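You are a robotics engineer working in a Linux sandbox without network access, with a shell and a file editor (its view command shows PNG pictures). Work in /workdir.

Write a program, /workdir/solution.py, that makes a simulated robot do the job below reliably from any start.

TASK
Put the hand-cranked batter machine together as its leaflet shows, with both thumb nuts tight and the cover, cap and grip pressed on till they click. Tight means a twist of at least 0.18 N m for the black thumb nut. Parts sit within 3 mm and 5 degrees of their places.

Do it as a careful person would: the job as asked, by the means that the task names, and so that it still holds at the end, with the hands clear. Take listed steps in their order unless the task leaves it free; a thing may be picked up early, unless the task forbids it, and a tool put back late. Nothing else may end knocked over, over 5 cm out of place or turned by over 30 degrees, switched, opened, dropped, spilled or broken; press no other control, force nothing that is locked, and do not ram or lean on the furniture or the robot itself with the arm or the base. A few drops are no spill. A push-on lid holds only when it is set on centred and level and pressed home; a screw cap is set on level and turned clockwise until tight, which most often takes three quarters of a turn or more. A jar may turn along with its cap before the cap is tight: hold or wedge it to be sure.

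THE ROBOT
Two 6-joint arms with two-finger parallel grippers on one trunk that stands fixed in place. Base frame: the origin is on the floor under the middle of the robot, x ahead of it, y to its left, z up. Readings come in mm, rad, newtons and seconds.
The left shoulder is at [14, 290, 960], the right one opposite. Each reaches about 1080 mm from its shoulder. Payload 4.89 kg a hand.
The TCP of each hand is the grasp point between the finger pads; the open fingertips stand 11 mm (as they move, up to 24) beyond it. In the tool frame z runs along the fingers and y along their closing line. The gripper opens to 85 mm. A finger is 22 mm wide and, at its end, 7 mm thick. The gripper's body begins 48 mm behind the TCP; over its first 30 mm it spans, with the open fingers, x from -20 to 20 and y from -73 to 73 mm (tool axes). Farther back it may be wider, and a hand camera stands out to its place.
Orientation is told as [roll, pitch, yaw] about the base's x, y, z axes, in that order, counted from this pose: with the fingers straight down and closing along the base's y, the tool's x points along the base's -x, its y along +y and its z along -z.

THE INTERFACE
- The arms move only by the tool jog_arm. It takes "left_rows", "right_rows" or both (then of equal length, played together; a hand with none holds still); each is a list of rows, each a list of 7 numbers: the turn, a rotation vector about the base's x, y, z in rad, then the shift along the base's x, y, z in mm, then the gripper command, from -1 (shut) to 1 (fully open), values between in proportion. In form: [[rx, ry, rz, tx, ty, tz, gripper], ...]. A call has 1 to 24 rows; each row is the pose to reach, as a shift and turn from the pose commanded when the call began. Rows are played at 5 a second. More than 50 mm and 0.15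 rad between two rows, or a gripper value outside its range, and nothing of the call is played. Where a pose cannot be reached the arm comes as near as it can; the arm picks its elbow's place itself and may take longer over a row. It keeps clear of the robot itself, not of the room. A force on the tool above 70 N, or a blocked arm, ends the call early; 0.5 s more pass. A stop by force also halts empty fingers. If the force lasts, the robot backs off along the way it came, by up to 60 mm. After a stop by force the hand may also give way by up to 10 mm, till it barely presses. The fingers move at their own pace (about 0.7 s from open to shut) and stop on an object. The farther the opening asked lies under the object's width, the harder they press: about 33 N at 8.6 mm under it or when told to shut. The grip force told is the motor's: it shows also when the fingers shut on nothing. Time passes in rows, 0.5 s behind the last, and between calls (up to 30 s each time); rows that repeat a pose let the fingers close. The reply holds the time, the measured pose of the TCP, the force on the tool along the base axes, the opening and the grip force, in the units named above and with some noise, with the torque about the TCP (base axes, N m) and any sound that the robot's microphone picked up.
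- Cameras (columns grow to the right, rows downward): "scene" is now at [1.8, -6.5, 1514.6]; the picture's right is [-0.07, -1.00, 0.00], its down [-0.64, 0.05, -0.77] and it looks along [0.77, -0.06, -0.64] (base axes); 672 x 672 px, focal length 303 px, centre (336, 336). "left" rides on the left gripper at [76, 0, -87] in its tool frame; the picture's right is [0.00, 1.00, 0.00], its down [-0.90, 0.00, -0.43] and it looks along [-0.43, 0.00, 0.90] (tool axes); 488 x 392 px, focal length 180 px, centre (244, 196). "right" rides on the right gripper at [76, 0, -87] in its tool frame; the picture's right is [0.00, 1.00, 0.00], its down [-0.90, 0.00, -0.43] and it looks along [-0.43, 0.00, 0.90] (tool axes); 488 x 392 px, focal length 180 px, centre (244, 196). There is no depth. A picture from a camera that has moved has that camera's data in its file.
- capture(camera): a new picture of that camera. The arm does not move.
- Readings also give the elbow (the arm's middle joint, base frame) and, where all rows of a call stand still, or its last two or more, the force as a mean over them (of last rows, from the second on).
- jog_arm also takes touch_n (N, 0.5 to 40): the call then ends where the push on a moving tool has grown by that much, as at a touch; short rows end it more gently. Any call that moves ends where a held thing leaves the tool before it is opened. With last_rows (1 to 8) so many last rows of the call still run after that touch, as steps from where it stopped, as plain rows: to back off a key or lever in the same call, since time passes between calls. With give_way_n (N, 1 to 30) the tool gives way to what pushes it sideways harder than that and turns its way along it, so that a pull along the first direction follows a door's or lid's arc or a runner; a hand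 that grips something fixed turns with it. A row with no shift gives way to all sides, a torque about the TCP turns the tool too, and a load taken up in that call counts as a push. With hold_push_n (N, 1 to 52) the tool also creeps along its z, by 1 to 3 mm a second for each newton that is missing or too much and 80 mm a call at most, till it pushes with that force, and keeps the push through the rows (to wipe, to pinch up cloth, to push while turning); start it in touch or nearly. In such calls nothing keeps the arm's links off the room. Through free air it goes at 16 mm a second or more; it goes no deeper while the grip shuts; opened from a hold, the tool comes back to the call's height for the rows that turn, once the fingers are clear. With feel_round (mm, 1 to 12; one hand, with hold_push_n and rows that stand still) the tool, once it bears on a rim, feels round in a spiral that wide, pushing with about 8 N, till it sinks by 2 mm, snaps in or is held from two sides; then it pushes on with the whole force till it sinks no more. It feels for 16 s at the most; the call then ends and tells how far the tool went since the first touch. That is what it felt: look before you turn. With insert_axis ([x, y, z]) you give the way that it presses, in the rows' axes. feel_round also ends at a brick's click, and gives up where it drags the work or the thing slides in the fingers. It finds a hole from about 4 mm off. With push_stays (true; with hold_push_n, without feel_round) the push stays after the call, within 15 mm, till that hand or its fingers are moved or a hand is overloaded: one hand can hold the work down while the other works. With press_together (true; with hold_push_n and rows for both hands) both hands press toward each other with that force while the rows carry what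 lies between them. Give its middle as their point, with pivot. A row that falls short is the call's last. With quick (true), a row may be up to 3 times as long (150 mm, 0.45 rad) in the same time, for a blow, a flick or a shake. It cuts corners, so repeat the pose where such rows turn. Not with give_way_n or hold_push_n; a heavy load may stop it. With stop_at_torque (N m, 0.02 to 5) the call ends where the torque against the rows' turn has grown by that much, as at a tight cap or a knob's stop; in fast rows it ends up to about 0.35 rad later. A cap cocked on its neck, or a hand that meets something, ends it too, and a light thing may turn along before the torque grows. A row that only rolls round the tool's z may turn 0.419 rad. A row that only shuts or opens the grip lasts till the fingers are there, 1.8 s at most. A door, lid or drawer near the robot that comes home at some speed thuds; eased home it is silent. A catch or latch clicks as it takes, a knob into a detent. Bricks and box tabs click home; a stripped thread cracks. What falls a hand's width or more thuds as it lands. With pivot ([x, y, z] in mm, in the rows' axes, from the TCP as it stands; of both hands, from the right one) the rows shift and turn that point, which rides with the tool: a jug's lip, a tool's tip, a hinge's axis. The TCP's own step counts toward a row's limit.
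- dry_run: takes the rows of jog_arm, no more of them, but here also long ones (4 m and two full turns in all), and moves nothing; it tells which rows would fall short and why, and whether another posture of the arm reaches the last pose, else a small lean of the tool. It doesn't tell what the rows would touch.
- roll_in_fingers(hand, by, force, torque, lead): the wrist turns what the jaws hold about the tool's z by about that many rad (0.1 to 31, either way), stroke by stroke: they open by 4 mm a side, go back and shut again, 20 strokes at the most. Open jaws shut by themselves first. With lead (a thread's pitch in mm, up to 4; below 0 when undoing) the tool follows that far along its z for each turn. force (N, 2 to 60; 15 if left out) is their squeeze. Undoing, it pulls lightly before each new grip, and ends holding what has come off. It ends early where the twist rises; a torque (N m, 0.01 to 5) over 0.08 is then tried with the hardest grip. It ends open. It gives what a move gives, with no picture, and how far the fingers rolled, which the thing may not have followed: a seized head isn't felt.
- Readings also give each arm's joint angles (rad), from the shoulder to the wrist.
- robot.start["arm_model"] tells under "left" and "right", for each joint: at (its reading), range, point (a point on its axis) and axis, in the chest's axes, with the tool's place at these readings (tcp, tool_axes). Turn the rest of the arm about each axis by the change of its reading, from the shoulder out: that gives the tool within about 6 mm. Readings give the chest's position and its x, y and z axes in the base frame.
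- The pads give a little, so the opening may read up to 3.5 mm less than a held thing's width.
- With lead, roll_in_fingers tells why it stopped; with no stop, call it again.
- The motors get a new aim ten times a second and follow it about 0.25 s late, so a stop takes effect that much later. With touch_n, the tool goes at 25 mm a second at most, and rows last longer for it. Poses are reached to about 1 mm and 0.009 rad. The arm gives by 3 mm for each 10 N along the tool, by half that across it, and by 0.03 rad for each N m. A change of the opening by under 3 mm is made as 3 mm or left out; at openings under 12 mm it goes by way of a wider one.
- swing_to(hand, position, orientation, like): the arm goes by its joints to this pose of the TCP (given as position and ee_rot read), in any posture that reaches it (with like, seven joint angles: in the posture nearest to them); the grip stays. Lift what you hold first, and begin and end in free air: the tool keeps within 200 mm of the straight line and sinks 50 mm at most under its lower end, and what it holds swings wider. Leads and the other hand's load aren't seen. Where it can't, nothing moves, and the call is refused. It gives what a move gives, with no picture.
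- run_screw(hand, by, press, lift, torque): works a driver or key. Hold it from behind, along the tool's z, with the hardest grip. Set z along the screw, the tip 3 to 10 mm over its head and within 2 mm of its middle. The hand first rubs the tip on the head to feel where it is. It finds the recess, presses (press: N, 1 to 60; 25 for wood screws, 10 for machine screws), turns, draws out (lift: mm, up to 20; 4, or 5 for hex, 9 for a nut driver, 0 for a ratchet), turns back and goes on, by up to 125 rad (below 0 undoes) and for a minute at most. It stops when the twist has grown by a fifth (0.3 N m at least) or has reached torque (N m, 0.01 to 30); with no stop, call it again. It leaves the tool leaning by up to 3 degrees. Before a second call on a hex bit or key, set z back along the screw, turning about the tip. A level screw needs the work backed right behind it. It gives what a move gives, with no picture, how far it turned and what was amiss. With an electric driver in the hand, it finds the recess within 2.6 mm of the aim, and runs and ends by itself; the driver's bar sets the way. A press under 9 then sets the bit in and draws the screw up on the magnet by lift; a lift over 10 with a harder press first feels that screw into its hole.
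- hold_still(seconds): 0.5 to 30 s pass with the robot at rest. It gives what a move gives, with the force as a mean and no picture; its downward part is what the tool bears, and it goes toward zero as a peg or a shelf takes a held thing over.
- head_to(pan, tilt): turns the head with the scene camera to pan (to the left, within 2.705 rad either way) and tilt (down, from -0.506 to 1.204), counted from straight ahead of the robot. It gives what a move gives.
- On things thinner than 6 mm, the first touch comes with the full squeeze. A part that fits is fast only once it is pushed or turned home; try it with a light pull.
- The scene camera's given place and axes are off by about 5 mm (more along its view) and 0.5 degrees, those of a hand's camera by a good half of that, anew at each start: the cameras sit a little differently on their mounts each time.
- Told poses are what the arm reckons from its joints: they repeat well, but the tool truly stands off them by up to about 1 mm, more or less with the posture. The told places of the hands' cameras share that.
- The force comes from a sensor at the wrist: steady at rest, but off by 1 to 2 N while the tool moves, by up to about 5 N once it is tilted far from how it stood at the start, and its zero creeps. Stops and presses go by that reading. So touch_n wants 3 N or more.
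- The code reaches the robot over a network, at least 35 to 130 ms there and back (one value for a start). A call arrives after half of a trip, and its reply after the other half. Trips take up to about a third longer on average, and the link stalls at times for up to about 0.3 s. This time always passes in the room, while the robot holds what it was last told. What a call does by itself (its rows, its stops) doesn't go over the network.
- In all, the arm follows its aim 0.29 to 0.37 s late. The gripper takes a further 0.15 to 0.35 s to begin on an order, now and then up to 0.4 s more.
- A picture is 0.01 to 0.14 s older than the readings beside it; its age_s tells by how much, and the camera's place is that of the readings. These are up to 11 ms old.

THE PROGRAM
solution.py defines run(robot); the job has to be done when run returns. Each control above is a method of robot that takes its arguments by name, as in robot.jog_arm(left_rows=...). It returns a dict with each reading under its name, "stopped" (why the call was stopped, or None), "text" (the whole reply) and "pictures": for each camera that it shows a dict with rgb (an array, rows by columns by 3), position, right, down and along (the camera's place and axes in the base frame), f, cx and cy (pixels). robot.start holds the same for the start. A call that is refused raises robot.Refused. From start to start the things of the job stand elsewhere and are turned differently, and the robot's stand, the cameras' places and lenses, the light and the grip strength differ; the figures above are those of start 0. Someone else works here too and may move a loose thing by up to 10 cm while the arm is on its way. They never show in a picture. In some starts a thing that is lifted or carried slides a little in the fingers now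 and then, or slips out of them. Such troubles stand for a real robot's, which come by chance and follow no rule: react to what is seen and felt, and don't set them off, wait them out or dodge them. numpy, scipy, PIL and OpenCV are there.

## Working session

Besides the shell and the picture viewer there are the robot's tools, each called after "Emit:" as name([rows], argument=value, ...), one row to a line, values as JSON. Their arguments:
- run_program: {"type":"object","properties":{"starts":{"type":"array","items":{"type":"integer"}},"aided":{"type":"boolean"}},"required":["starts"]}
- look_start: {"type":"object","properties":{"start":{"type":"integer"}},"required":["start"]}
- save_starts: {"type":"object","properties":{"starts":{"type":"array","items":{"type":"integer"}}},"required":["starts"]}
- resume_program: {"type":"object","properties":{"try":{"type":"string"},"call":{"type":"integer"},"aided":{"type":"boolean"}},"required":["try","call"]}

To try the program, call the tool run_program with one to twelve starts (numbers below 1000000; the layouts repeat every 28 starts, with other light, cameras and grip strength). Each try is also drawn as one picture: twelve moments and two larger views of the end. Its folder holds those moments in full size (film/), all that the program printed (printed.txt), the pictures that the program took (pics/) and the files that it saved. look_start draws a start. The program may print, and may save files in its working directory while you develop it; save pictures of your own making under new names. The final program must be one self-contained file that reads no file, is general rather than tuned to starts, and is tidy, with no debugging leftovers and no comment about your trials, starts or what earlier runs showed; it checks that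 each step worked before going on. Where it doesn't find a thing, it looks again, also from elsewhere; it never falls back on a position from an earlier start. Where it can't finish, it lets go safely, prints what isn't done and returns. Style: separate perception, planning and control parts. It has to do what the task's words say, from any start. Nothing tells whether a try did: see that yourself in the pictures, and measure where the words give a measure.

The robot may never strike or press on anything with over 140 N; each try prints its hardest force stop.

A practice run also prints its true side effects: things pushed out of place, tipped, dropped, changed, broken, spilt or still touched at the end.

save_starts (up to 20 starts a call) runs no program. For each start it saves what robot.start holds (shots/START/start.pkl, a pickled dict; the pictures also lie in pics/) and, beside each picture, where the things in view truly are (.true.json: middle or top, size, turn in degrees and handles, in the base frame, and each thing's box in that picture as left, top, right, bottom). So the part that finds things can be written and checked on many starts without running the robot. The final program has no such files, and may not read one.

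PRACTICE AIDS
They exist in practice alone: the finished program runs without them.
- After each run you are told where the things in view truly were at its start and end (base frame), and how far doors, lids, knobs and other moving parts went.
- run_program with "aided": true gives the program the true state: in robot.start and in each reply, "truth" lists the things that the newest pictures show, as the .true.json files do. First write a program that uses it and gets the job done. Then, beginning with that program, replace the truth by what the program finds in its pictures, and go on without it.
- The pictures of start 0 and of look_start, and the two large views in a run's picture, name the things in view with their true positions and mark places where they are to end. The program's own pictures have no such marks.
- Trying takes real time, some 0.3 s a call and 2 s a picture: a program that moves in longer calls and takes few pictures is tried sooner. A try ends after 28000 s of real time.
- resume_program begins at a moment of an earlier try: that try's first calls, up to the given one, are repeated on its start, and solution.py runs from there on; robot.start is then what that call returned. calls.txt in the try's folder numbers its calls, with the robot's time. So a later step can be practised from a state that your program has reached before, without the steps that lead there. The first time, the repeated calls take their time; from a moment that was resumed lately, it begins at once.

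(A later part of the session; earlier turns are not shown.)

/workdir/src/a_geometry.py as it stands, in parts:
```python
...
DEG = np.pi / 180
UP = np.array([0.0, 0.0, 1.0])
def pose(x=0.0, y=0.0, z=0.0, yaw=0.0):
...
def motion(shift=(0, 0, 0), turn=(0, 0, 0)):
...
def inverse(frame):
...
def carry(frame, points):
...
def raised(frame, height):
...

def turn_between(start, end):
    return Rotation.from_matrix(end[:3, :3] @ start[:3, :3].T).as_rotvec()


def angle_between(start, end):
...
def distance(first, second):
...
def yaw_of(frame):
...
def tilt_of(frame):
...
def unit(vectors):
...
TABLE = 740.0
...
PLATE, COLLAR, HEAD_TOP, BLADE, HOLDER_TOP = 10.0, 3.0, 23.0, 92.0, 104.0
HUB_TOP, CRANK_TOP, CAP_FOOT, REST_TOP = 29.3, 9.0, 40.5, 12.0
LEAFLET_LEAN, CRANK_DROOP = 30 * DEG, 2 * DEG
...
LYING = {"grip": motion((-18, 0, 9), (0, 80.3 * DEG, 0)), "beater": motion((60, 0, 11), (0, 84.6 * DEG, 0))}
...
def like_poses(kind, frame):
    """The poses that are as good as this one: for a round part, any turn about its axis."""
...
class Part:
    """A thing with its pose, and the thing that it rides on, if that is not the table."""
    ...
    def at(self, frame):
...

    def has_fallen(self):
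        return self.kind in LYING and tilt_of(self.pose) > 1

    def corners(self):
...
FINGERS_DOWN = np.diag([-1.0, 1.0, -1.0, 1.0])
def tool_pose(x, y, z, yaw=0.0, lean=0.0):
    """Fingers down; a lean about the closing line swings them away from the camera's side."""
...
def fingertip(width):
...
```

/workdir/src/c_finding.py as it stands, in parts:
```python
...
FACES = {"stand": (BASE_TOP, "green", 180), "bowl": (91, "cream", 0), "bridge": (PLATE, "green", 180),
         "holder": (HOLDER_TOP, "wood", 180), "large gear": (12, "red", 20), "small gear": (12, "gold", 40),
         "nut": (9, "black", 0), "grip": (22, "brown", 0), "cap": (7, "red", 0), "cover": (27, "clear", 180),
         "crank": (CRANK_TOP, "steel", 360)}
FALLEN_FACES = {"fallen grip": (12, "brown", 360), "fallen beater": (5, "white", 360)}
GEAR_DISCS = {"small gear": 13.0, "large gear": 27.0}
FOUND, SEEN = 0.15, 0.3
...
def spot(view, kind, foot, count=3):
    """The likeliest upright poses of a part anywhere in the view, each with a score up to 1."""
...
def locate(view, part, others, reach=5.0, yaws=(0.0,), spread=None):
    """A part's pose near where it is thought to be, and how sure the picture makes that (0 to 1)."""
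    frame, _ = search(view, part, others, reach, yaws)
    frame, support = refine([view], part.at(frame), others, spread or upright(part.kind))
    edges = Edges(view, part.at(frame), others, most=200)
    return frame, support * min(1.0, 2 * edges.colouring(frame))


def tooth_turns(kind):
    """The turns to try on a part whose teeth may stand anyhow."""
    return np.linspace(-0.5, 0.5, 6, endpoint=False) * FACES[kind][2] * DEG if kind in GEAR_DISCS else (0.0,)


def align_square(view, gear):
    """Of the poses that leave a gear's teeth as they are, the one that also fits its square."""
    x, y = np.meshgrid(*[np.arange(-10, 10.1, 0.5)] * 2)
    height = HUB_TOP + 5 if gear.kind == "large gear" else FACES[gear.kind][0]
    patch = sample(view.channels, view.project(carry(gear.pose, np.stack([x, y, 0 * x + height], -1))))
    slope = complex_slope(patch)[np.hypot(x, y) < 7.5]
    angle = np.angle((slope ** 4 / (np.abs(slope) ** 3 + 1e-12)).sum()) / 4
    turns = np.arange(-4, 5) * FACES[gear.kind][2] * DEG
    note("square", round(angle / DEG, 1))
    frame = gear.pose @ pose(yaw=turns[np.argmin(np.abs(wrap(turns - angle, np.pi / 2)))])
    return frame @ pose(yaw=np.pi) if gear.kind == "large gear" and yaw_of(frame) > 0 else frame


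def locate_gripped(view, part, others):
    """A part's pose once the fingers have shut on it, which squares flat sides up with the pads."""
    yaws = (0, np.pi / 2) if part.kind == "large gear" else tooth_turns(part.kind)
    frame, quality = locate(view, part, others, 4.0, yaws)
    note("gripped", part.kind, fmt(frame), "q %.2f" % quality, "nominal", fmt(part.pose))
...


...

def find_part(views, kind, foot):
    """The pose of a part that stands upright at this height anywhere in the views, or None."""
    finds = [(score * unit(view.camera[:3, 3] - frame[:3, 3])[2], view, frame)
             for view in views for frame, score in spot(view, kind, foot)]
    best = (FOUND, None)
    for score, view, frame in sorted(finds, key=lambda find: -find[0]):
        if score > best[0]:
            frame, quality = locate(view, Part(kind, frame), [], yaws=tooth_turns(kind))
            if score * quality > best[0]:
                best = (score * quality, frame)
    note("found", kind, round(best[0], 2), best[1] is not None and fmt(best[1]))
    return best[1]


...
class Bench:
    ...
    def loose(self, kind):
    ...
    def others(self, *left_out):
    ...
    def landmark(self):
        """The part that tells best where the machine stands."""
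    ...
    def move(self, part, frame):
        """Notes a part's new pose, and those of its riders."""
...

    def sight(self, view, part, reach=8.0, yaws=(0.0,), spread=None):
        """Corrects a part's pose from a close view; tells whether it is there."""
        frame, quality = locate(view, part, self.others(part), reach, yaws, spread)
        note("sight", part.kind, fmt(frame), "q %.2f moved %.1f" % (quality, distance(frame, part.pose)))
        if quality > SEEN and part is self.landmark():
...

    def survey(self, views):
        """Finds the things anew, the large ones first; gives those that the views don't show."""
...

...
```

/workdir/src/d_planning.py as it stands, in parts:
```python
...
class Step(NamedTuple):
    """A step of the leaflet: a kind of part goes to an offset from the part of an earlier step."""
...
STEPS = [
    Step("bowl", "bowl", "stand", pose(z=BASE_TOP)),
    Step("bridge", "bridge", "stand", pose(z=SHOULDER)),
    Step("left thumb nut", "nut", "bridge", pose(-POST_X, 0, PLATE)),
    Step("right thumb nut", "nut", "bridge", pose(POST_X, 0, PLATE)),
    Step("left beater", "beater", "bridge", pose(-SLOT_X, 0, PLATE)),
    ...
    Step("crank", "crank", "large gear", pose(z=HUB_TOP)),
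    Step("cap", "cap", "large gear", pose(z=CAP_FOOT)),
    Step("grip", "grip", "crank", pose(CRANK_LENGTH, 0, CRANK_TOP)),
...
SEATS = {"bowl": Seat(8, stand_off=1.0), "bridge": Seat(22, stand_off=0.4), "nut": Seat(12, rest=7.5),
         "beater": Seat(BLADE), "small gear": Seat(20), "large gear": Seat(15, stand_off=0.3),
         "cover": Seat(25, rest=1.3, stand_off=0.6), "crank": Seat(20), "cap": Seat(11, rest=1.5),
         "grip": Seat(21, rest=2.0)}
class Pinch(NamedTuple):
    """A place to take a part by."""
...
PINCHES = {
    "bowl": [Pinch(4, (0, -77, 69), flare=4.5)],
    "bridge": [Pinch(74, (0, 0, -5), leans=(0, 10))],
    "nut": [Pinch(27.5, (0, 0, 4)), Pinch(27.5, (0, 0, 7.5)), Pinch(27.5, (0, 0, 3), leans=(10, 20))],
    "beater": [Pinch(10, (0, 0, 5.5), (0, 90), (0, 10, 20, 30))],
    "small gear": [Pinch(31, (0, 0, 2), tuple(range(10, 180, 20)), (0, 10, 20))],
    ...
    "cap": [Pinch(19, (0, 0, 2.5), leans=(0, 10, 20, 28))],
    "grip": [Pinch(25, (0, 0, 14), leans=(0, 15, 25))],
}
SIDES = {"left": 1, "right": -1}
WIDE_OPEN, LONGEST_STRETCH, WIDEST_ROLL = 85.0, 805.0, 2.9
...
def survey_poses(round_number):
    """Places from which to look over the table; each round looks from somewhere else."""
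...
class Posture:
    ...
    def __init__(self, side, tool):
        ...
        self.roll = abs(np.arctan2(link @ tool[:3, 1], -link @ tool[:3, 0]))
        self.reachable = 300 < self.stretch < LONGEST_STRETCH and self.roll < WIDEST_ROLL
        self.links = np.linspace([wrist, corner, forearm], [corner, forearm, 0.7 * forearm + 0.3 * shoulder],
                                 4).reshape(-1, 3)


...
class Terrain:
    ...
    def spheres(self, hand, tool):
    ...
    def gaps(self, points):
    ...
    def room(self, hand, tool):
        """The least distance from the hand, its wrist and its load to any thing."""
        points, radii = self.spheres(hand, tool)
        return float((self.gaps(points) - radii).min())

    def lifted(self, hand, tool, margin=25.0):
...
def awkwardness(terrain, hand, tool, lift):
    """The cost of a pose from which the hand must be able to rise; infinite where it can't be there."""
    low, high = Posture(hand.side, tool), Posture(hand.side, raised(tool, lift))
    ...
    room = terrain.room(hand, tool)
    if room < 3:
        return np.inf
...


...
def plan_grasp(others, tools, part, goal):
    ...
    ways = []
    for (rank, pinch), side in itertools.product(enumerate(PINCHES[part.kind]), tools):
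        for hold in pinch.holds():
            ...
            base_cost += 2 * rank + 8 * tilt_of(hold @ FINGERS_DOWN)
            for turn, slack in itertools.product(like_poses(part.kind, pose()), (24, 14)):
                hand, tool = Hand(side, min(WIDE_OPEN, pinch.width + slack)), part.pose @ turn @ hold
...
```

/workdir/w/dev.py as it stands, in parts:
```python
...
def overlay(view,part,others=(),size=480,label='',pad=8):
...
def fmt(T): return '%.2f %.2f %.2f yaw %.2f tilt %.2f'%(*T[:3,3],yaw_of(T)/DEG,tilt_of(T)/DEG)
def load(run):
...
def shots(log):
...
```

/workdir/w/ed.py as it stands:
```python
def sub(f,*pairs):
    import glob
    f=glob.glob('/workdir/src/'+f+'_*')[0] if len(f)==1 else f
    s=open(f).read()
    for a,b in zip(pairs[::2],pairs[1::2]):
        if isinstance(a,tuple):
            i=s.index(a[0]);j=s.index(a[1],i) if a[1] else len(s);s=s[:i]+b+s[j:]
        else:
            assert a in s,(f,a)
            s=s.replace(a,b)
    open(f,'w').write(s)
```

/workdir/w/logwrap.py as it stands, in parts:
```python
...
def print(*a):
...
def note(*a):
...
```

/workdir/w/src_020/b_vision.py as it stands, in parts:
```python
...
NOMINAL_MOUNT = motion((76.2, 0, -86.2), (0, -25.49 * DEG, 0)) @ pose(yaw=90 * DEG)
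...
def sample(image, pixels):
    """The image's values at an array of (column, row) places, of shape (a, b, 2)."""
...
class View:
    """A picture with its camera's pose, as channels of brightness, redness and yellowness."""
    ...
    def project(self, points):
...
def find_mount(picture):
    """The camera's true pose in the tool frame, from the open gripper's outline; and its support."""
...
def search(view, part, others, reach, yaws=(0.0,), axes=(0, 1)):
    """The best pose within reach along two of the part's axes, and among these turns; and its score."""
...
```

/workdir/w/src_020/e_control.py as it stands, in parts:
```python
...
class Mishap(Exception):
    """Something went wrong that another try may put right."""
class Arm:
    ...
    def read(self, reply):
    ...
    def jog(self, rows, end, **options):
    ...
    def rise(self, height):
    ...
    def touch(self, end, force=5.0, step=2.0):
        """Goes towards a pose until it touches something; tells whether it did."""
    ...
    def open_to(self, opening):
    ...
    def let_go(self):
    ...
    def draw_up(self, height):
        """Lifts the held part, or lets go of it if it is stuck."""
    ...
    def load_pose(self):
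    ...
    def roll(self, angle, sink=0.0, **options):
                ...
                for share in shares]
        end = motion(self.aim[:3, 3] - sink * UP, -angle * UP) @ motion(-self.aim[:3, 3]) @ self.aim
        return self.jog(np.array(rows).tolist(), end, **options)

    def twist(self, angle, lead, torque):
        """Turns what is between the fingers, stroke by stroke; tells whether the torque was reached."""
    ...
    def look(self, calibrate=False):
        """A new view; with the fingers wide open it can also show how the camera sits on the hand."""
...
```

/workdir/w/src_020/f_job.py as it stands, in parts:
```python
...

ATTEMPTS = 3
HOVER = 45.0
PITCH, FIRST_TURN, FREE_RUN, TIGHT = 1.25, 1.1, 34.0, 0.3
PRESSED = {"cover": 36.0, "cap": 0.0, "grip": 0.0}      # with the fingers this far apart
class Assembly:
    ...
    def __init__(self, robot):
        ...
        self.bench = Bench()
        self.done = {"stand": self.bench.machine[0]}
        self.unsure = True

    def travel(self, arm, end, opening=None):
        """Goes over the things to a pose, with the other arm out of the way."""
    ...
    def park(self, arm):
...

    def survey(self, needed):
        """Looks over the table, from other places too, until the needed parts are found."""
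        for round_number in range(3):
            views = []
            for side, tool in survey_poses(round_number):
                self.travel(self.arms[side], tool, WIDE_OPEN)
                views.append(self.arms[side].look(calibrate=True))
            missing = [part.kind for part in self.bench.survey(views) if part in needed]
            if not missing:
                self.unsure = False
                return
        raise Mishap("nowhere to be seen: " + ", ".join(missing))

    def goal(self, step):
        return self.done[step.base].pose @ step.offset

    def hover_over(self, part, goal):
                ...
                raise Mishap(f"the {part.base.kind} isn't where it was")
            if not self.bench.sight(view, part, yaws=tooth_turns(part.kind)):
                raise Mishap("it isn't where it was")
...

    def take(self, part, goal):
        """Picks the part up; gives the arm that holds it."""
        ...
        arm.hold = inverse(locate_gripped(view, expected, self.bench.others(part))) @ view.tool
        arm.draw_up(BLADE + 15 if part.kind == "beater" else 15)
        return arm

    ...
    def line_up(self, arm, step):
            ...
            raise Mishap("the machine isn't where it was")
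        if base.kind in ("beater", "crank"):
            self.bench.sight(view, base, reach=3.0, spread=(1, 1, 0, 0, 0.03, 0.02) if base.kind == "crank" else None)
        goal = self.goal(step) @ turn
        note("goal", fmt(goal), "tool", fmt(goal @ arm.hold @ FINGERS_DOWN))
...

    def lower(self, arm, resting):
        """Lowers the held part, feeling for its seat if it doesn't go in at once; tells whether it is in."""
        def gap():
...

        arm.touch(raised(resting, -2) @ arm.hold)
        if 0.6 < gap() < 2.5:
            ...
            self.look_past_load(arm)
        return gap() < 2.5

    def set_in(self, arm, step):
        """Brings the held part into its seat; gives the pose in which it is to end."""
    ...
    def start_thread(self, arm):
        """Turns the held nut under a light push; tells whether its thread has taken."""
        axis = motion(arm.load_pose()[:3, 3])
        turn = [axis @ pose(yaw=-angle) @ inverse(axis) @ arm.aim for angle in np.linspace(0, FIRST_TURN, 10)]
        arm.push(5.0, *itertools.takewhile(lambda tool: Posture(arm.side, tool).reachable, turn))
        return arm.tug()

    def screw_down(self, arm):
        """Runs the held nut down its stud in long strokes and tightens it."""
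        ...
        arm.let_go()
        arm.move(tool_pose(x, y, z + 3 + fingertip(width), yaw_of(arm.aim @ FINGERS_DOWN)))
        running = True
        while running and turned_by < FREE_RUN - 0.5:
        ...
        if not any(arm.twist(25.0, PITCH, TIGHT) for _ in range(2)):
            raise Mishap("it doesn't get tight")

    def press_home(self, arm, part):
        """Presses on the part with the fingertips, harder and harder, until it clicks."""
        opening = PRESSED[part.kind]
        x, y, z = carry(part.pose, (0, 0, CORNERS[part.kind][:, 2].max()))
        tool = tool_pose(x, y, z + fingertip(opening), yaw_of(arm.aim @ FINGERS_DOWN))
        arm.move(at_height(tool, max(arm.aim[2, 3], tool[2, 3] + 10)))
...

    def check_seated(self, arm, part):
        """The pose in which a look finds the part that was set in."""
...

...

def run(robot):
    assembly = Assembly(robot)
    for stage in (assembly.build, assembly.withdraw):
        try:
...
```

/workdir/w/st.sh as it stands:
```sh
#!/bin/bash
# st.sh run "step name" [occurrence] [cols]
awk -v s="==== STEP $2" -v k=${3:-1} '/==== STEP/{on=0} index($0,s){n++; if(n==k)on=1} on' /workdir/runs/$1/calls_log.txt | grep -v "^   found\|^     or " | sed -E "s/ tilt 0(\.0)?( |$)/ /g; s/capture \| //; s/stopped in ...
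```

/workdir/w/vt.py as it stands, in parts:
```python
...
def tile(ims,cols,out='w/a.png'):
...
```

View /workdir/w/a.png

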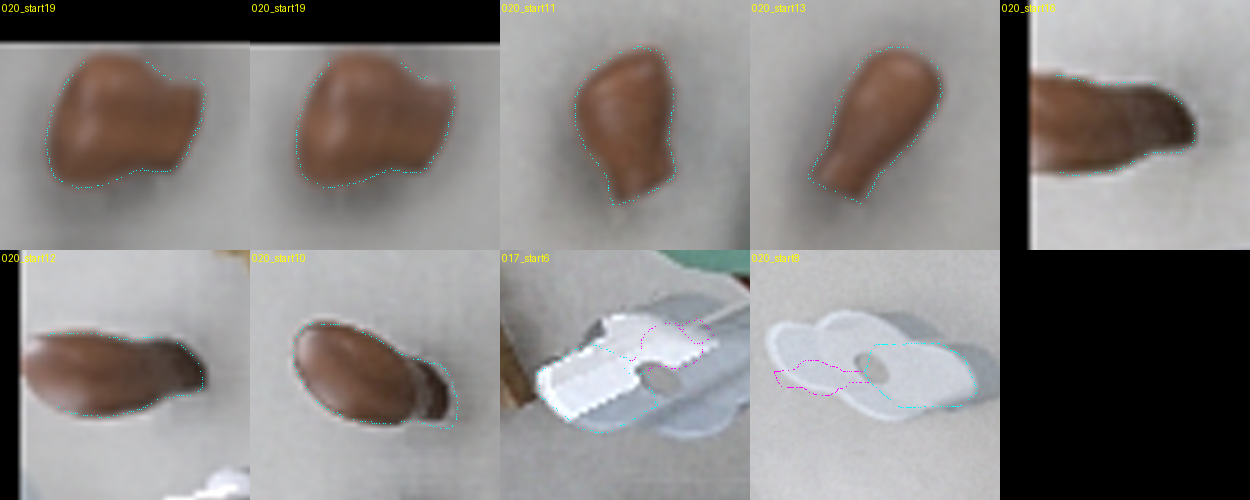

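```bash
cd /workdir && cat > w/t18.py <<'E'
exec(open('/workdir/w/dev.py').read())
log=load('017_start6')[0];S={s['i']:s for s in shots(log)};S=[S[n] for n in (192,194)]
V=[View(s['pic'],find_mount(s['pic'])[0],85) for s in S]
print([t for t in S[0]['truth'] if t['name'].endswith('beater')])
ims=[]
for v in V:
    f,q=locate(v,Part('fallen beater',pose(708,-368,740)),[],30,np.radians(np.arange(0,360,6)))
    print(fmt(f),q,spot(v,'fallen beater',TABLE,8) and [(round(s,2),g[:2,3].round()) for g,s in spot(v,'fallen beater',TABLE,8)])
    print(sample(v.channels,v.project(carry(f,[[(0,0,8),(10,5,8)]]))))
    ims.append(overlay(v,Part('fallen beater',f),[],450))
tile(ims,2)
E
python w/t18.py; python w/tr.py 020_start19 grip "small gear" bowl bridge nut cap| cut -c1-400; cat runs/020_start19/printed.txt; ls runs/020_start19
```

```text
[{'name': 'paddle beater', 'centre': [764.0, 38.0, 839.0], 'size': [22.0, 40.0, 115.0], 'yaw': -90.0, 'tilt': 0, 'foot_top_z': [782.0, 897.0]}, {'name': 'paddle beater', 'centre': [708.0, -368.0, 750.0], 'size': [22.0, 40.0, 115.0], 'yaw': 76.0, 'tilt': 89, 'foot_top_z': [732.0, 769.0]}]
740.76 -337.59 740.00 yaw -169.28 tilt 0.00 0.39453125 [(0.42, array([1046.,  -74.])), (0.41, array([599.,  -2.])), (0.37, array([1106., -198.])), (0.37, array([1094.,  -63.])), (0.35, array([601.,  44.])), (0.34, array([599., -82.])), (0.33, array([1100.,    2.])), (0.32, array([ 601., -156.]))]
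[[[0.84 0.01 0.01]
  [0.73 0.01 0.01]]]
683.38 -365.09 740.00 yaw -11.77 tilt 0.00 0.5816326530612245 [(0.45, array([1100., -276.])), (0.39, array([1047.,  -51.])), (0.39, array([702.,  16.])), (0.35, array([1074.,  100.])), (0.31, array([ 672., -397.])), (0.3, array([ 673., -268.])), (0.3, array([1098.,   51.])), (0.3, array([1086.,  184.]))]
[[[ 1.53 -0.06 -0.07]
  [ 0.4   0.04  0.03]]]
start19 grip: #3[] 662,-137,758 y-69 t0 #98[rtnut] 668,-209,752 y-40 t80 #193[lsgear] 667,-208,752 y-32 t81 #380[grip] 668,-206,752 y-31 t81
start19 small gear: #3[] 621,-197,746 y-112 t0 #3[] 713,-222,746 y-93 t0 #217[lsgear] 767,-8,931 y92 t0 #221[lsgear] 768,-7,883 y92 t0 #237[rsgear] 773,-89,930 y-88 t0 #241[rsgear] 771,-89,883 y-88 t0 #332[cap] 768,-6,883 y90 t0 #349[cap] 767,-6,883 y88 t0
start19 bowl: #3[] 688,264,786 y-90 t0 #21[bowl] 815,-55,902 y-148 t0 #25[bowl] 769,-48,802 y-148 t0
start19 bridge: #3[] 896,234,762 y-97 t0 #39[bridge] 771,-73,923 y-88 t0 #44[bridge] 769,-47,875 y-88 t0
start19 nut: #3[] 627,-6,748 y-85 t0 #3[] 625,-77,748 y-84 t0 #58[ltnut] 765,56,919 y-53 t0 #93[ltnut] 766,57,882 y-67 t0 #105[rtnut] 773,-152,918 y-37 t0 #140[rtnut] 773,-151,882 y-52 t0
start19 cap: #3[] 919,-192,747 y-61 t0 #322[cap] 770,-49,959 y-89 t0 #332[cap] 770,-48,959 y-60 t1 #349[cap] 769,-47,921 y-47 t0
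left small gear: the fingers met something on their way down
grip: it isn't where it was
grip: the fingers didn't close on it as they should
grip: the fingers didn't close on it as they should
Stopped: the grip failed 3 times
Not done: grip
calls.txt
calls_log.txt
film
film.png
log.pkl
pics
printed.txt
solution.py
```

View /workdir/w/a.png

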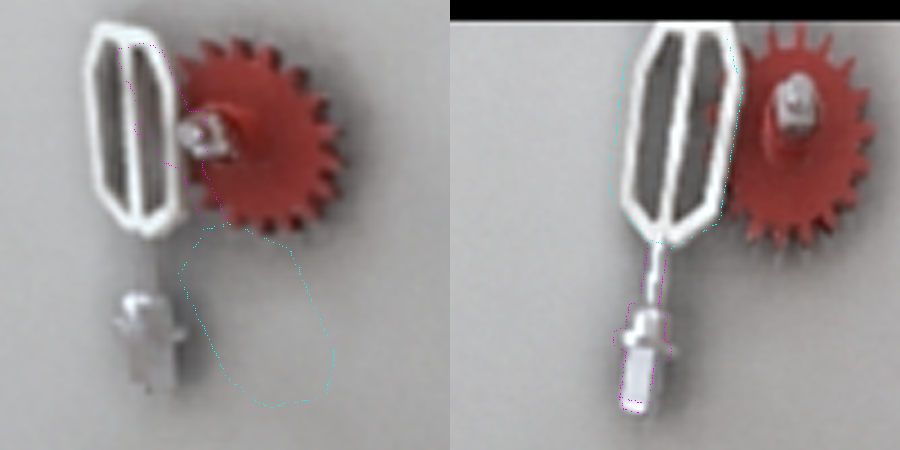

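```bash
cd /workdir && python - <<'E'
exec(open('w/ed.py').read())
sub('a','''    def has_fallen(self):
        return self.kind in LYING and tilt_of(self.pose) > 1
''','''    def shape(self):
        """The name of its shape as it stands or lies."""
        return f"fallen {self.kind}" if self.kind in LYING and tilt_of(self.pose) > 1 else self.kind
''','''def turn_between(start, end):''','''def swung(frame, centre, angle):
    """The frame turned about the vertical through the centre's origin."""
    return motion(centre[:3, 3], angle * UP) @ motion(-centre[:3, 3]) @ frame


def turn_between(start, end):''')
sub('c','''    frame, _ = search(view, part, others, reach, yaws)
''','''    if part.shape() != part.kind:
        frame, quality = locate(view, Part(part.shape(), part.pose @ inverse(LYING[part.kind])), others, reach, yaws)
        return frame @ LYING[part.kind], quality
    frame, _ = search(view, part, others, reach, yaws)
''',('def tooth_turns','\n\ndef align_square'),'''def trial_turns(shape):
    """The turns to try on a part that has fallen, or whose teeth may stand anyhow."""
    if shape in FALLEN_FACES:
        return np.arange(0, 360, 8) * DEG
    return np.linspace(-0.5, 0.5, 6, endpoint=False) * FACES[shape][2] * DEG if shape in GEAR_DISCS else (0.0,)
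''','else tooth_turns(part.kind)','else trial_turns(part.shape())',
('def find_part','    note("found"'),'''def find_part(views, kind, foot):
    """The pose of a part that stands, or lies, at this height anywhere in the views; or None."""
    shapes = {kind: pose()} | ({f"fallen {kind}": LYING[kind]} if kind in LYING else {})
    finds = [(score * unit(view.camera[:3, 3] - frame[:3, 3])[2], view, Part(shape, frame))
             for view in views for shape in shapes for frame, score in spot(view, shape, foot)]
    best = (FOUND, None)
    for score, view, guess in sorted(finds, key=lambda find: -find[0]):
        if score > best[0]:
            frame, quality = locate(view, guess, [], yaws=trial_turns(guess.kind))
            if score * quality > best[0]:
                best = (score * quality, frame @ shapes[guess.kind])
''','''    def survey(self, views):''','''    def sight_crank(self, view, crank):
        """Notes how far the crank has turned on its axle, from which it droops a little."""
        level = pose(*self.landmark().pose[:2, 3], crank.pose[2, 3], yaw_of(crank.pose))
        crank.pose, _ = locate(view, crank.at(level @ motion(turn=(0, CRANK_DROOP, 0))), self.others(crank), 0.0,
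                               np.arange(-30, 31, 1.5) * DEG, (0, 0, 0, 0, 0, 0.1))
        note("crank", fmt(crank.pose), "q %.2f" % _)

    def survey(self, views):''')
sub('d','Step("cap", "cap", "large gear", pose(z=CAP_FOOT)),','Step("cap", "cap", "large gear", pose(0.3, 0, CAP_FOOT)),',
'"bridge": [Pinch(74, (0, 0, -5), leans=(0, 10))],','"bridge": [Pinch(74, (0, 0, -5), leans=(0, 10)), Pinch(74, (0, 0, 1.5))],',
'''    "grip": [Pinch(25, (0, 0, 14), leans=(0, 15, 25))],
''','''    "grip": [Pinch(25, (0, 0, 14), leans=(0, 15, 25))],
    "fallen grip": [Pinch(25, (0, 0, 9), leans=(47, 56, 65)), Pinch(25, (0, 0, 14), leans=(38,))],
''','''        self.reachable = 300 < self.stretch < LONGEST_STRETCH and self.roll < WIDEST_ROLL
''','''        self.reachable = (300 < self.stretch < LONGEST_STRETCH and self.roll < WIDEST_ROLL
                          and abs(tool[:3, 2] @ across) < 0.8)
''','''        """The least distance from the hand, its wrist and its load to any thing."""
        points, radii = self.spheres(hand, tool)
        return float((self.gaps(points) - radii).min())
''','''        """The least distance from the hand and its wrist to any thing; only the fingertips may near the table."""
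        points, radii = self.spheres(hand, tool)
        margins = np.maximum(0.1 * np.linalg.norm(points - tool[:3, 3], axis=1) - 4, 0.5)
        return float((self.gaps(points) - radii).min()) if np.all(points[:, 2] - radii > TABLE + margins) else 0.0
''','''    """The cost of a pose from which the hand must be able to rise; infinite where it can't be there."""''',
'''    """The cost of a pose from which the hand must be able to look down and to rise; infinite where it can't."""''',
'''    if room < 3:''','''    if room < 3 or (tool @ NOMINAL_MOUNT - tool)[2, 3] < 20:''',
'enumerate(PINCHES[part.kind])','enumerate(PINCHES[part.shape()])','like_poses(part.kind, pose())','like_poses(part.shape(), pose())')
sub('e','''        end = motion(self.aim[:3, 3] - sink * UP, -angle * UP) @ motion(-self.aim[:3, 3]) @ self.aim
        return self.jog(np.array(rows).tolist(), end, **options)''','''        return self.jog(np.array(rows).tolist(), raised(swung(self.aim, self.aim, -angle), -sink), **options)''')
sub('f','ATTEMPTS = 3','ATTEMPTS = 6','yaws=tooth_turns(part.kind)','yaws=trial_turns(part.shape())',
('    def survey(self, needed):','    def goal(self'),'''    def survey(self, needed):
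        """Looks over the table, from other places too, until the needed parts are found; gives those that aren't."""
        for round_number in range(3):
            views = []
            for side, tool in survey_poses(round_number):
                self.travel(self.arms[side], tool, WIDE_OPEN)
                views.append(self.arms[side].look(calibrate=True))
            needed = [part for part in self.bench.survey(views) if part in needed]
            if not needed:
                break
        return needed

''','''        if base.kind in ("beater", "crank"):
            self.bench.sight(view, base, reach=3.0, spread=(1, 1, 0, 0, 0.03, 0.02) if base.kind == "crank" else None)
''','''        if base.kind == "beater":
            self.bench.sight(view, base, reach=3.0)
        if base.kind == "crank":
            self.bench.sight_crank(view, base)
''','arm.touch(raised(resting, -2) @ arm.hold)','arm.touch(raised(resting, -4.5) @ arm.hold)','return gap() < 2.5','return -3.5 < gap() < 2.5',
'''        axis = motion(arm.load_pose()[:3, 3])
        turn = [axis @ pose(yaw=-angle) @ inverse(axis) @ arm.aim for angle in np.linspace(0, FIRST_TURN, 10)]
''','''        turn = [swung(arm.aim, arm.load_pose(), -angle) for angle in np.linspace(0, FIRST_TURN, 10)]
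''',
('    def check_seated','\n\ndef run('),'''    def lead_crank(self, arm):
        """Leads the crank by the held grip to where the leaflet shows it."""
        bridge = self.done["bridge"].pose
        x, y, _ = (inverse(bridge) @ arm.load_pose())[:3, 3]
        arm.move(*(swung(arm.aim, bridge, -angle) for angle in np.linspace(0, np.arctan2(y, x), 5)), step=3.0)

    def check_seated(self, arm, part):
        """The pose in which a look finds the part that was set in."""
        frame, quality = locate(arm.look(), part, self.bench.machine, reach=3.0)
        note("seated", part.kind, fmt(frame), "q %.2f off %.1f %.1f" % (quality, distance(frame, part.pose), angle_between(frame, part.pose) / DEG))
        if quality < FOUND:
            raise Mishap("it isn't in its place")
        return frame

    def put_on(self, step, part):
        self.unsure = True
        arm = self.take(part, self.goal(step))
        arm.clicked = False
        goal = self.set_in(arm, step)
        if step.kind == "grip":
            self.lead_crank(arm)
        part.pose, part.base, self.unsure = pose(*(arm.load_pose() - goal)[:2, 3]) @ goal, None, False
        if step.kind == "nut":
            self.screw_down(arm)
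        else:
            arm.let_go()
        arm.rise(35)
        if step.kind in PRESSED and not arm.clicked:
            self.press_home(arm, part)
        part.pose = goal @ pose(yaw=yaw_of(inverse(goal) @ self.check_seated(arm, part)))
        part.base = self.done[step.base]
        self.bench.machine.append(part)
        self.done[step.name] = part

    def put_back(self, arm):
        """Sets the held part down where it was taken."""
        self.travel(arm, raised(arm.part.pose, SEATS[arm.part.kind].entry + 10) @ arm.hold)
        self.lower(arm, arm.part.pose)
        arm.let_go()
        arm.rise(HOVER)

    def free_hands(self):
        for arm in self.arms.values():
            if arm.part:
                self.put_back(arm)

    def do(self, step):
        """Takes a step, starting it afresh after a mishap; a part that is not on the table is sought at its seat."""
        part = min(self.bench.loose(step.kind), key=lambda part: distance(part.pose, self.goal(step)))
        for _ in range(ATTEMPTS):
            note("step", step.kind, step.name, self)
            try:
                self.free_hands()
                if self.unsure and part in self.survey([self.bench.landmark(), part.base or part]):
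                    part.pose = raised(self.goal(step), SEATS[step.kind].rest)
                return self.put_on(step, part)
            except Mishap as mishap:
                print(f"{step.name}: {mishap}")
        raise Mishap(f"the {step.name} failed {ATTEMPTS} times")

    def build(self):
        missing = self.survey(list(self.bench.parts))
        if missing:
            raise Mishap("nowhere to be seen: " + ", ".join(part.kind for part in missing))
        for step in STEPS:
            self.do(step)

    def withdraw(self):
        self.free_hands()
        for arm in self.arms.values():
            self.park(arm)
''','''        self.done = {"stand": self.bench.machine[0]}
        self.unsure = True''','''        self.done = {"stand": self.bench.machine[0]}
        self.unsure = False''','''arm.draw_up(BLADE + 15 if part.kind == "beater" else 15)''','''arm.draw_up(BLADE + 15 if part.kind == "beater" else 15)''')
sub('c','def sight(self, view, part, reach=8.0, yaws=(0.0,), spread=None):','def sight(self, view, part, reach=8.0, yaws=(0.0,)):','locate(view, part, self.others(part), reach, yaws, spread)','locate(view, part, self.others(part), reach, yaws)')
E
cat > w/x_unsure.py <<'E'

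_r0=_restore
def _restore(A,S):
    _r0(A,S);A.unsure=True
E
python w/build.py resume 020_start19 grip w/x_unsure.py; bash w/st.sh 020_start19 "left thumb" | tail -22 | cut -c1-130 | grep -v " [lr]1 p"
```

```text
resume runs/020_start19 call 348
#73 l14 stop_a=0.1 p 765.4,56.3,907.2 r 3.131 F -1,0,0.4 Tz0.03 w27.6 
#75 l14 p 765.2,56.5,906.8 r 2.454 F -1.1,0.2,0.4 Tz0 w40.0 
#77 l14 stop_a=0.1 p 765.5,56.6,905.6 r 3.128 F -0.6,0.8,0.1 Tz0.02 w28.1 
#79 l14 p 765.2,56.9,905.8 r 2.461 F -0.3,0.4,0.2 Tz0.01 w39.2 
#81 l14 stop_a=0.1 p 765.5,56.6,904.8 r 3.125 F -0.8,1,-0.1 Tz0.03 w27.2 
#83 l14 p 765.2,56.8,904.7 r 2.454 F -0.2,0.6,0.5 Tz0.01 w39.6 
#85 l14 stop_a=0.1 p 765.4,56.6,903.9 r 3.129 F -0.6,0,-0.2 Tz0.02 w27.6 
#87 l14 p 765.3,56.8,903.4 r 2.461 F -0.4,-0.1,-0.3 Tz-0.01 w40.0 
#89 l12 stop_a=0.1 p 765.1,56.1,902.8 r -2.393 F -0.5,0.7,0.3 Tz0 w28.1 
#91 l1 by=25.0 lead=1.25 torque=0.3 p 765.2,56.4,902.4 r -0.374 F -1.1,0.4,-0.2 Tz-0.01 w42.4 {'the twist at the wrist rose to the
#92 l4 p 765.2,56.4,938.1 r -0.374 F -1,0.5,-0.3 Tz-0.01 w42.4 
#93 TRUE 766,57 z874 yaw -67 | TRUE 625,-77 z740 yaw -84 
 seated nut 765.6 55.4 874.0 yaw 32.2 q 0.72 off 1.2 0.0
```

Emit:
resume_program(try="runs/020_start19", call=348, aided=true)

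```text
start 19: the program ran to its end; ended at 801 s after 41 calls; force stops 0; side effects: none; picture: runs/021_start19/film.png
truly, at the start (base frame, mm): batter machine stand middle [769.0, -47.0, 813.0], turned -88.0 degrees; enamel batter bowl middle [688.0, 264.0, 786.0], turned -90.0 degrees; gear bridge middle [896.0, 234.0, 762.0], turned -97.0 degrees; paddle beater middle [886.0, -288.0, 809.0], turned -84.0 degrees; small gear middle [621.0, -197.0, 746.0], turned -112.0 degrees; paddle beater middle [894.0, -368.0, 809.0], turned -84.0 degrees; small gear middle [713.0, -222.0, 746.0], turned -93.0 degrees; large gear middle [638.0, -282.0, 764.0], turned -82.0 degrees; crank arm middle [659.0, 81.0, 755.0], turned -85.0 degrees; black thumb nut middle [627.0, -6.0, 748.0], turned -85.0 degrees; black thumb nut middle [625.0, -77.0, 748.0], turned -84.0 degrees; gear cover middle [733.0, -332.0, 754.0], turned -96.0 degrees; wooden crank grip middle [662.0, -137.0, 758.0], turned -69.0 degrees; beater holder middle [890.0, -328.0, 792.0], turned -84.0 degrees; samovar urn middle [786.0, -695.0, 796.0], turned -90.0 degrees
truly, at the end (base frame, mm): batter machine stand middle [769.0, -47.0, 813.0], turned -88.0 degrees; enamel batter bowl middle [769.0, -48.0, 802.0], turned -148.0 degrees; gear bridge middle [769.0, -48.0, 874.0], turned -88.0 degrees; paddle beater middle [767.0, -7.0, 839.0], turned -91.0 degrees; small gear middle [772.0, -89.0, 883.0], turned -89.0 degrees; paddle beater middle [771.0, -88.0, 839.0], turned -89.0 degrees; small gear middle [767.0, -6.0, 883.0], turned 88.0 degrees; large gear middle [769.0, -48.0, 899.0], turned -83.0 degrees; crank arm middle [771.0, -74.0, 918.0], turned -86.0 degrees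; black thumb nut middle [766.0, 57.0, 882.0], turned -67.0 degrees; black thumb nut middle [773.0, -151.0, 882.0], turned -52.0 degrees; gear cover middle [769.0, -48.0, 888.0], turned -88.0 degrees; red hub cap middle [769.0, -48.0, 922.0], turned -47.0 degrees; wooden crank grip middle [773.0, -103.0, 930.0], turned 32.0 degrees
The batter machine is together.
```

```bash
cd /workdir && bash w/st.sh 021_start19 grip 1 150 | sed -n '/plan grip/,$p'; grep -h "by=25" runs/020_*/calls_log.txt | sed -E 's/.*\{//' | sed -E 's/[0-9]+\.[0-9]+/N/g' | sort | uniq -c; python - <<'E'
import pickle,glob
for d in sorted(glob.glob('/workdir/runs/020_*')):
    log,_=pickle.load(open(d+'/log.pkl','rb'));out=[];tot=0
    for n,k,r in log:
        if 'stop_at_torque' in k: tot+=-(k.get('left_rows') or k.get('right_rows'))[-1][2]; st=bool(r['stopped'])
        if n=='roll_in_fingers': out.append((round(tot,1),st,[v for kk,v in r.items() if 'rolled' in kk]));tot=0
    print(out,end=' ')
E
```

```text
 plan grip ('right', 49) 668.2 -227.9 766.3 yaw -89.9 tilt 42.3 room 45 cost 7.5 set yaw 17
#360 l10 p 519.7,399.9,1030.4 r -0.002 F -0.5,-1.4,0.5 Tz0.01 w84.8 
#361 r1 p 519.8,-400,1029.7 r -0.002 F -0.3,-0.3,0 Tz0.03 w84.8 
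#362 r1 p 519.8,-400,1029.8 r -0.002 F -0.1,-0.4,0 Tz0.03 w48.8 
#363 r14 p 668.1,-228,811.9 r 0.002,0.74,-1.569 F -1.5,-1.6,-0.7 Tz-0.18 w48.8 
#364 TRUE 667,-208 z733 yaw -32 tilt 81
 sight grip 667.8 -190.7 749.0 yaw -89.7 tilt 80.3 q 1.00 moved 0.9
#365 r1 p 668,-229.3,801.9 r 0.002,0.74,-1.56 F -1.7,-1.1,-0.1 Tz-0.19 w48.8 
#366 r8 touch_=8.0 p 668.1,-229.1,766.9 r 0.002,0.74,-1.56 F -1.8,-1.2,-0.3 Tz-0.19 w48.8 
#367 r1 p 668.2,-229.2,766.9 r 0.002,0.74,-1.56 F -1.6,-0.8,0 Tz-0.19 w24.8 
#368 TRUE 667,-208 z733 yaw -32 tilt 81
 gripped grip 668.2 -190.9 749.0 yaw -88.7 tilt 80.4 q 0.94 nominal 668.3 -191.6 749.0 yaw -88.5 tilt 80.4
#369 r3 touch_=12.0 p 667.7,-229.1,781.7 r 0.002,0.74,-1.56 F -1.4,-1.3,-1 Tz-0.18 w24.8 
#370 r19 p 761.1,-104.7,1001.9 r -0.009,-0.663,0.307 F 0.6,-1.7,1.8 Tz0.14 w24.8 
#371 TRUE 772,-102 z960 yaw 32 tilt 1
 carried grip 771.3 -102.6 960.4 yaw 17.2 tilt 0.3 -> 771.3 -102.5 960.0 yaw 17.3 tilt 0.3 n 128 from 106 to 108
 sight bridge 769.3 -48.2 864.0 yaw -87.8 q 0.73 moved 0.4
 crank 769.3 -48.2 903.3 yaw -81.4 tilt 2.0 q 0.53
 goal 777.4 -101.9 910.4 yaw 23.5 tilt 2.0 tool 767.4 -107.5 951.4 yaw 22.2 tilt 38.8
#372 r1 p 767.1,-107.4,1001.9 r 0.041,-0.679,0.384 F -0.4,-1.1,1.8 Tz0.04 w24.8 
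#373 r2 p 767.4,-107.5,987.3 r 0.041,-0.679,0.384 F 0.1,-1,1.5 Tz0.06 w24.8 
#374 r20 touch_=5.0 p 767.1,-107.4,954.5 r 0.041,-0.679,0.384 F 0.1,-1.7,2.5 Tz0.11 w24.8 {'touch'}
 gap [-0.2 0.2 1.1]
#375 r4 hold_p=7.0 p 767,-107.4,954.3 r 0.042,-0.684,0.384 F 0,-2.1,6.6 Tz0.14 w24.8 
#376 r2 p 767,-107.4,954.5 r 0.042,-0.679,0.384 F 0.3,-1.5,2.8 Tz0.11 w24.8 
 gap [-0.3 0.2 1.1]
#377 r4 p 761.6,-107.5,954.6 r 0.042,-0.679,0.279 F 0.3,-1.3,1.5 Tz0.08 w24.8 
#378 r1 p 761.6,-107.5,954.6 r 0.042,-0.679,0.279 F 0.3,-1.4,1.2 Tz0.09 w38.8 
#379 r4 p 760.9,-107.6,989.6 r 0.042,-0.679,0.279 F 0.4,-0.9,1.5 Tz0.04 w38.8 
#380 r6 p 772.2,-104,989.6 r 0.281 F -0.1,-0.8,-0.1 Tz0.02 w38.8 
#381 r1 p 772.2,-104.1,989.8 r 0.281 F 0.1,-0.4,-0.1 Tz0.02 w0.0 
#382 r2 p 772.1,-104.1,982 r 0.281 F -0.4,-0.2,0.3 Tz0.04 w0.0 
#383 r7 touch_=4.0 p 772.5,-104.3,973.1 r 0.281 F -0.1,-0.5,1.2 Tz0.03 w0.0 {'touch'}
 press from 1.5
#384 r4 hold_p=15 p 773,-103.8,971.7 r 0.281 F -1.6,-1.4,14.7 Tz0.02 w0.0 {'heard': 'snap'}
#385 r2 p 772.4,-103.7,971.9 r 0.281 F -0.1,-0.7,2.4 Tz0.04 w0.0 
#386 r3 p 772.1,-104,1000.2 r 0.281 F -0.2,-0.6,-0.3 Tz-0.01 w0.0 
#387 r1 p 772.1,-104,1000.4 r 0.281 F -0.1,-0.7,-0.2 Tz0.01 w50.4 
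#388 TRUE 773,-103 z911 yaw 32 tilt 2
 seated grip 774.3 -102.3 910.4 yaw 23.5 tilt 2.0 q 0.72 off 2.2 0.0
#389 r11 p 519.6,-399.8,1029.6 r -0.005 F -0.2,0,-0.2 Tz0.01 w50.4 
>> The batter machine is together.
 real time 108 cpu 19 rss 450
      2 'stopped': 'the twist at the wrist rose to the torque asked for', 'fingers rolled': N, 'strokes': 3}
     22 'stopped': 'the twist at the wrist rose to the torque asked for', 'fingers rolled': N, 'strokes': 4}
[(32.9, False, [3.875]), (32.9, False, [3.77])] [(32.9, False, [3.77]), (32.9, False, [4.067])] [(32.9, False, [3.7]), (32.9, False, [4.084])] [(32.9, False, [2.88]), (32.9, False, [3.962])] [(32.9, False, [3.735]), (32.9, False, [2.862])] [(32.9, False, [3.77]), (32.9, False, [4.294])] [(32.9, False, [3.875]), (32.9, False, [3.787])] [(32.9, False, [3.718]), (32.9, False, [4.241])] [(32.9, False, [4.084]), (32.9, False, [3.77])] [(32.9, False, [4.014]), (32.9, False, [3.805])] [(32.9, False, [3.7]), (32.9, False, [3.7])] [(32.9, False, [4.014]), (32.9, False, [3.718])] 
```

```bash
cd /workdir && python - <<'E'
exec(open('w/ed.py').read())
sub('f','''        arm.move(tool_pose(x, y, z + 3 + fingertip(width), yaw_of(arm.aim @ FINGERS_DOWN)))
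''','''        start = tool_pose(x, y, z + 3 + fingertip(width), yaw_of(arm.aim @ FINGERS_DOWN))
        arm.move(start)
''','''            raise Mishap("it doesn't get tight")
''','''            raise Mishap("it doesn't get tight")
        note("run down", round(distance(start, arm.pose), 1))
        if distance(start, arm.pose) < SEATS["nut"].rest - 3:
            arm.twist(-31.0, PITCH, 2 * TIGHT)
            arm.open_to(width + 14)
            raise Mishap("it binds before it is down")
''')
E
python w/build.py dev
```

```text
(no output)
```

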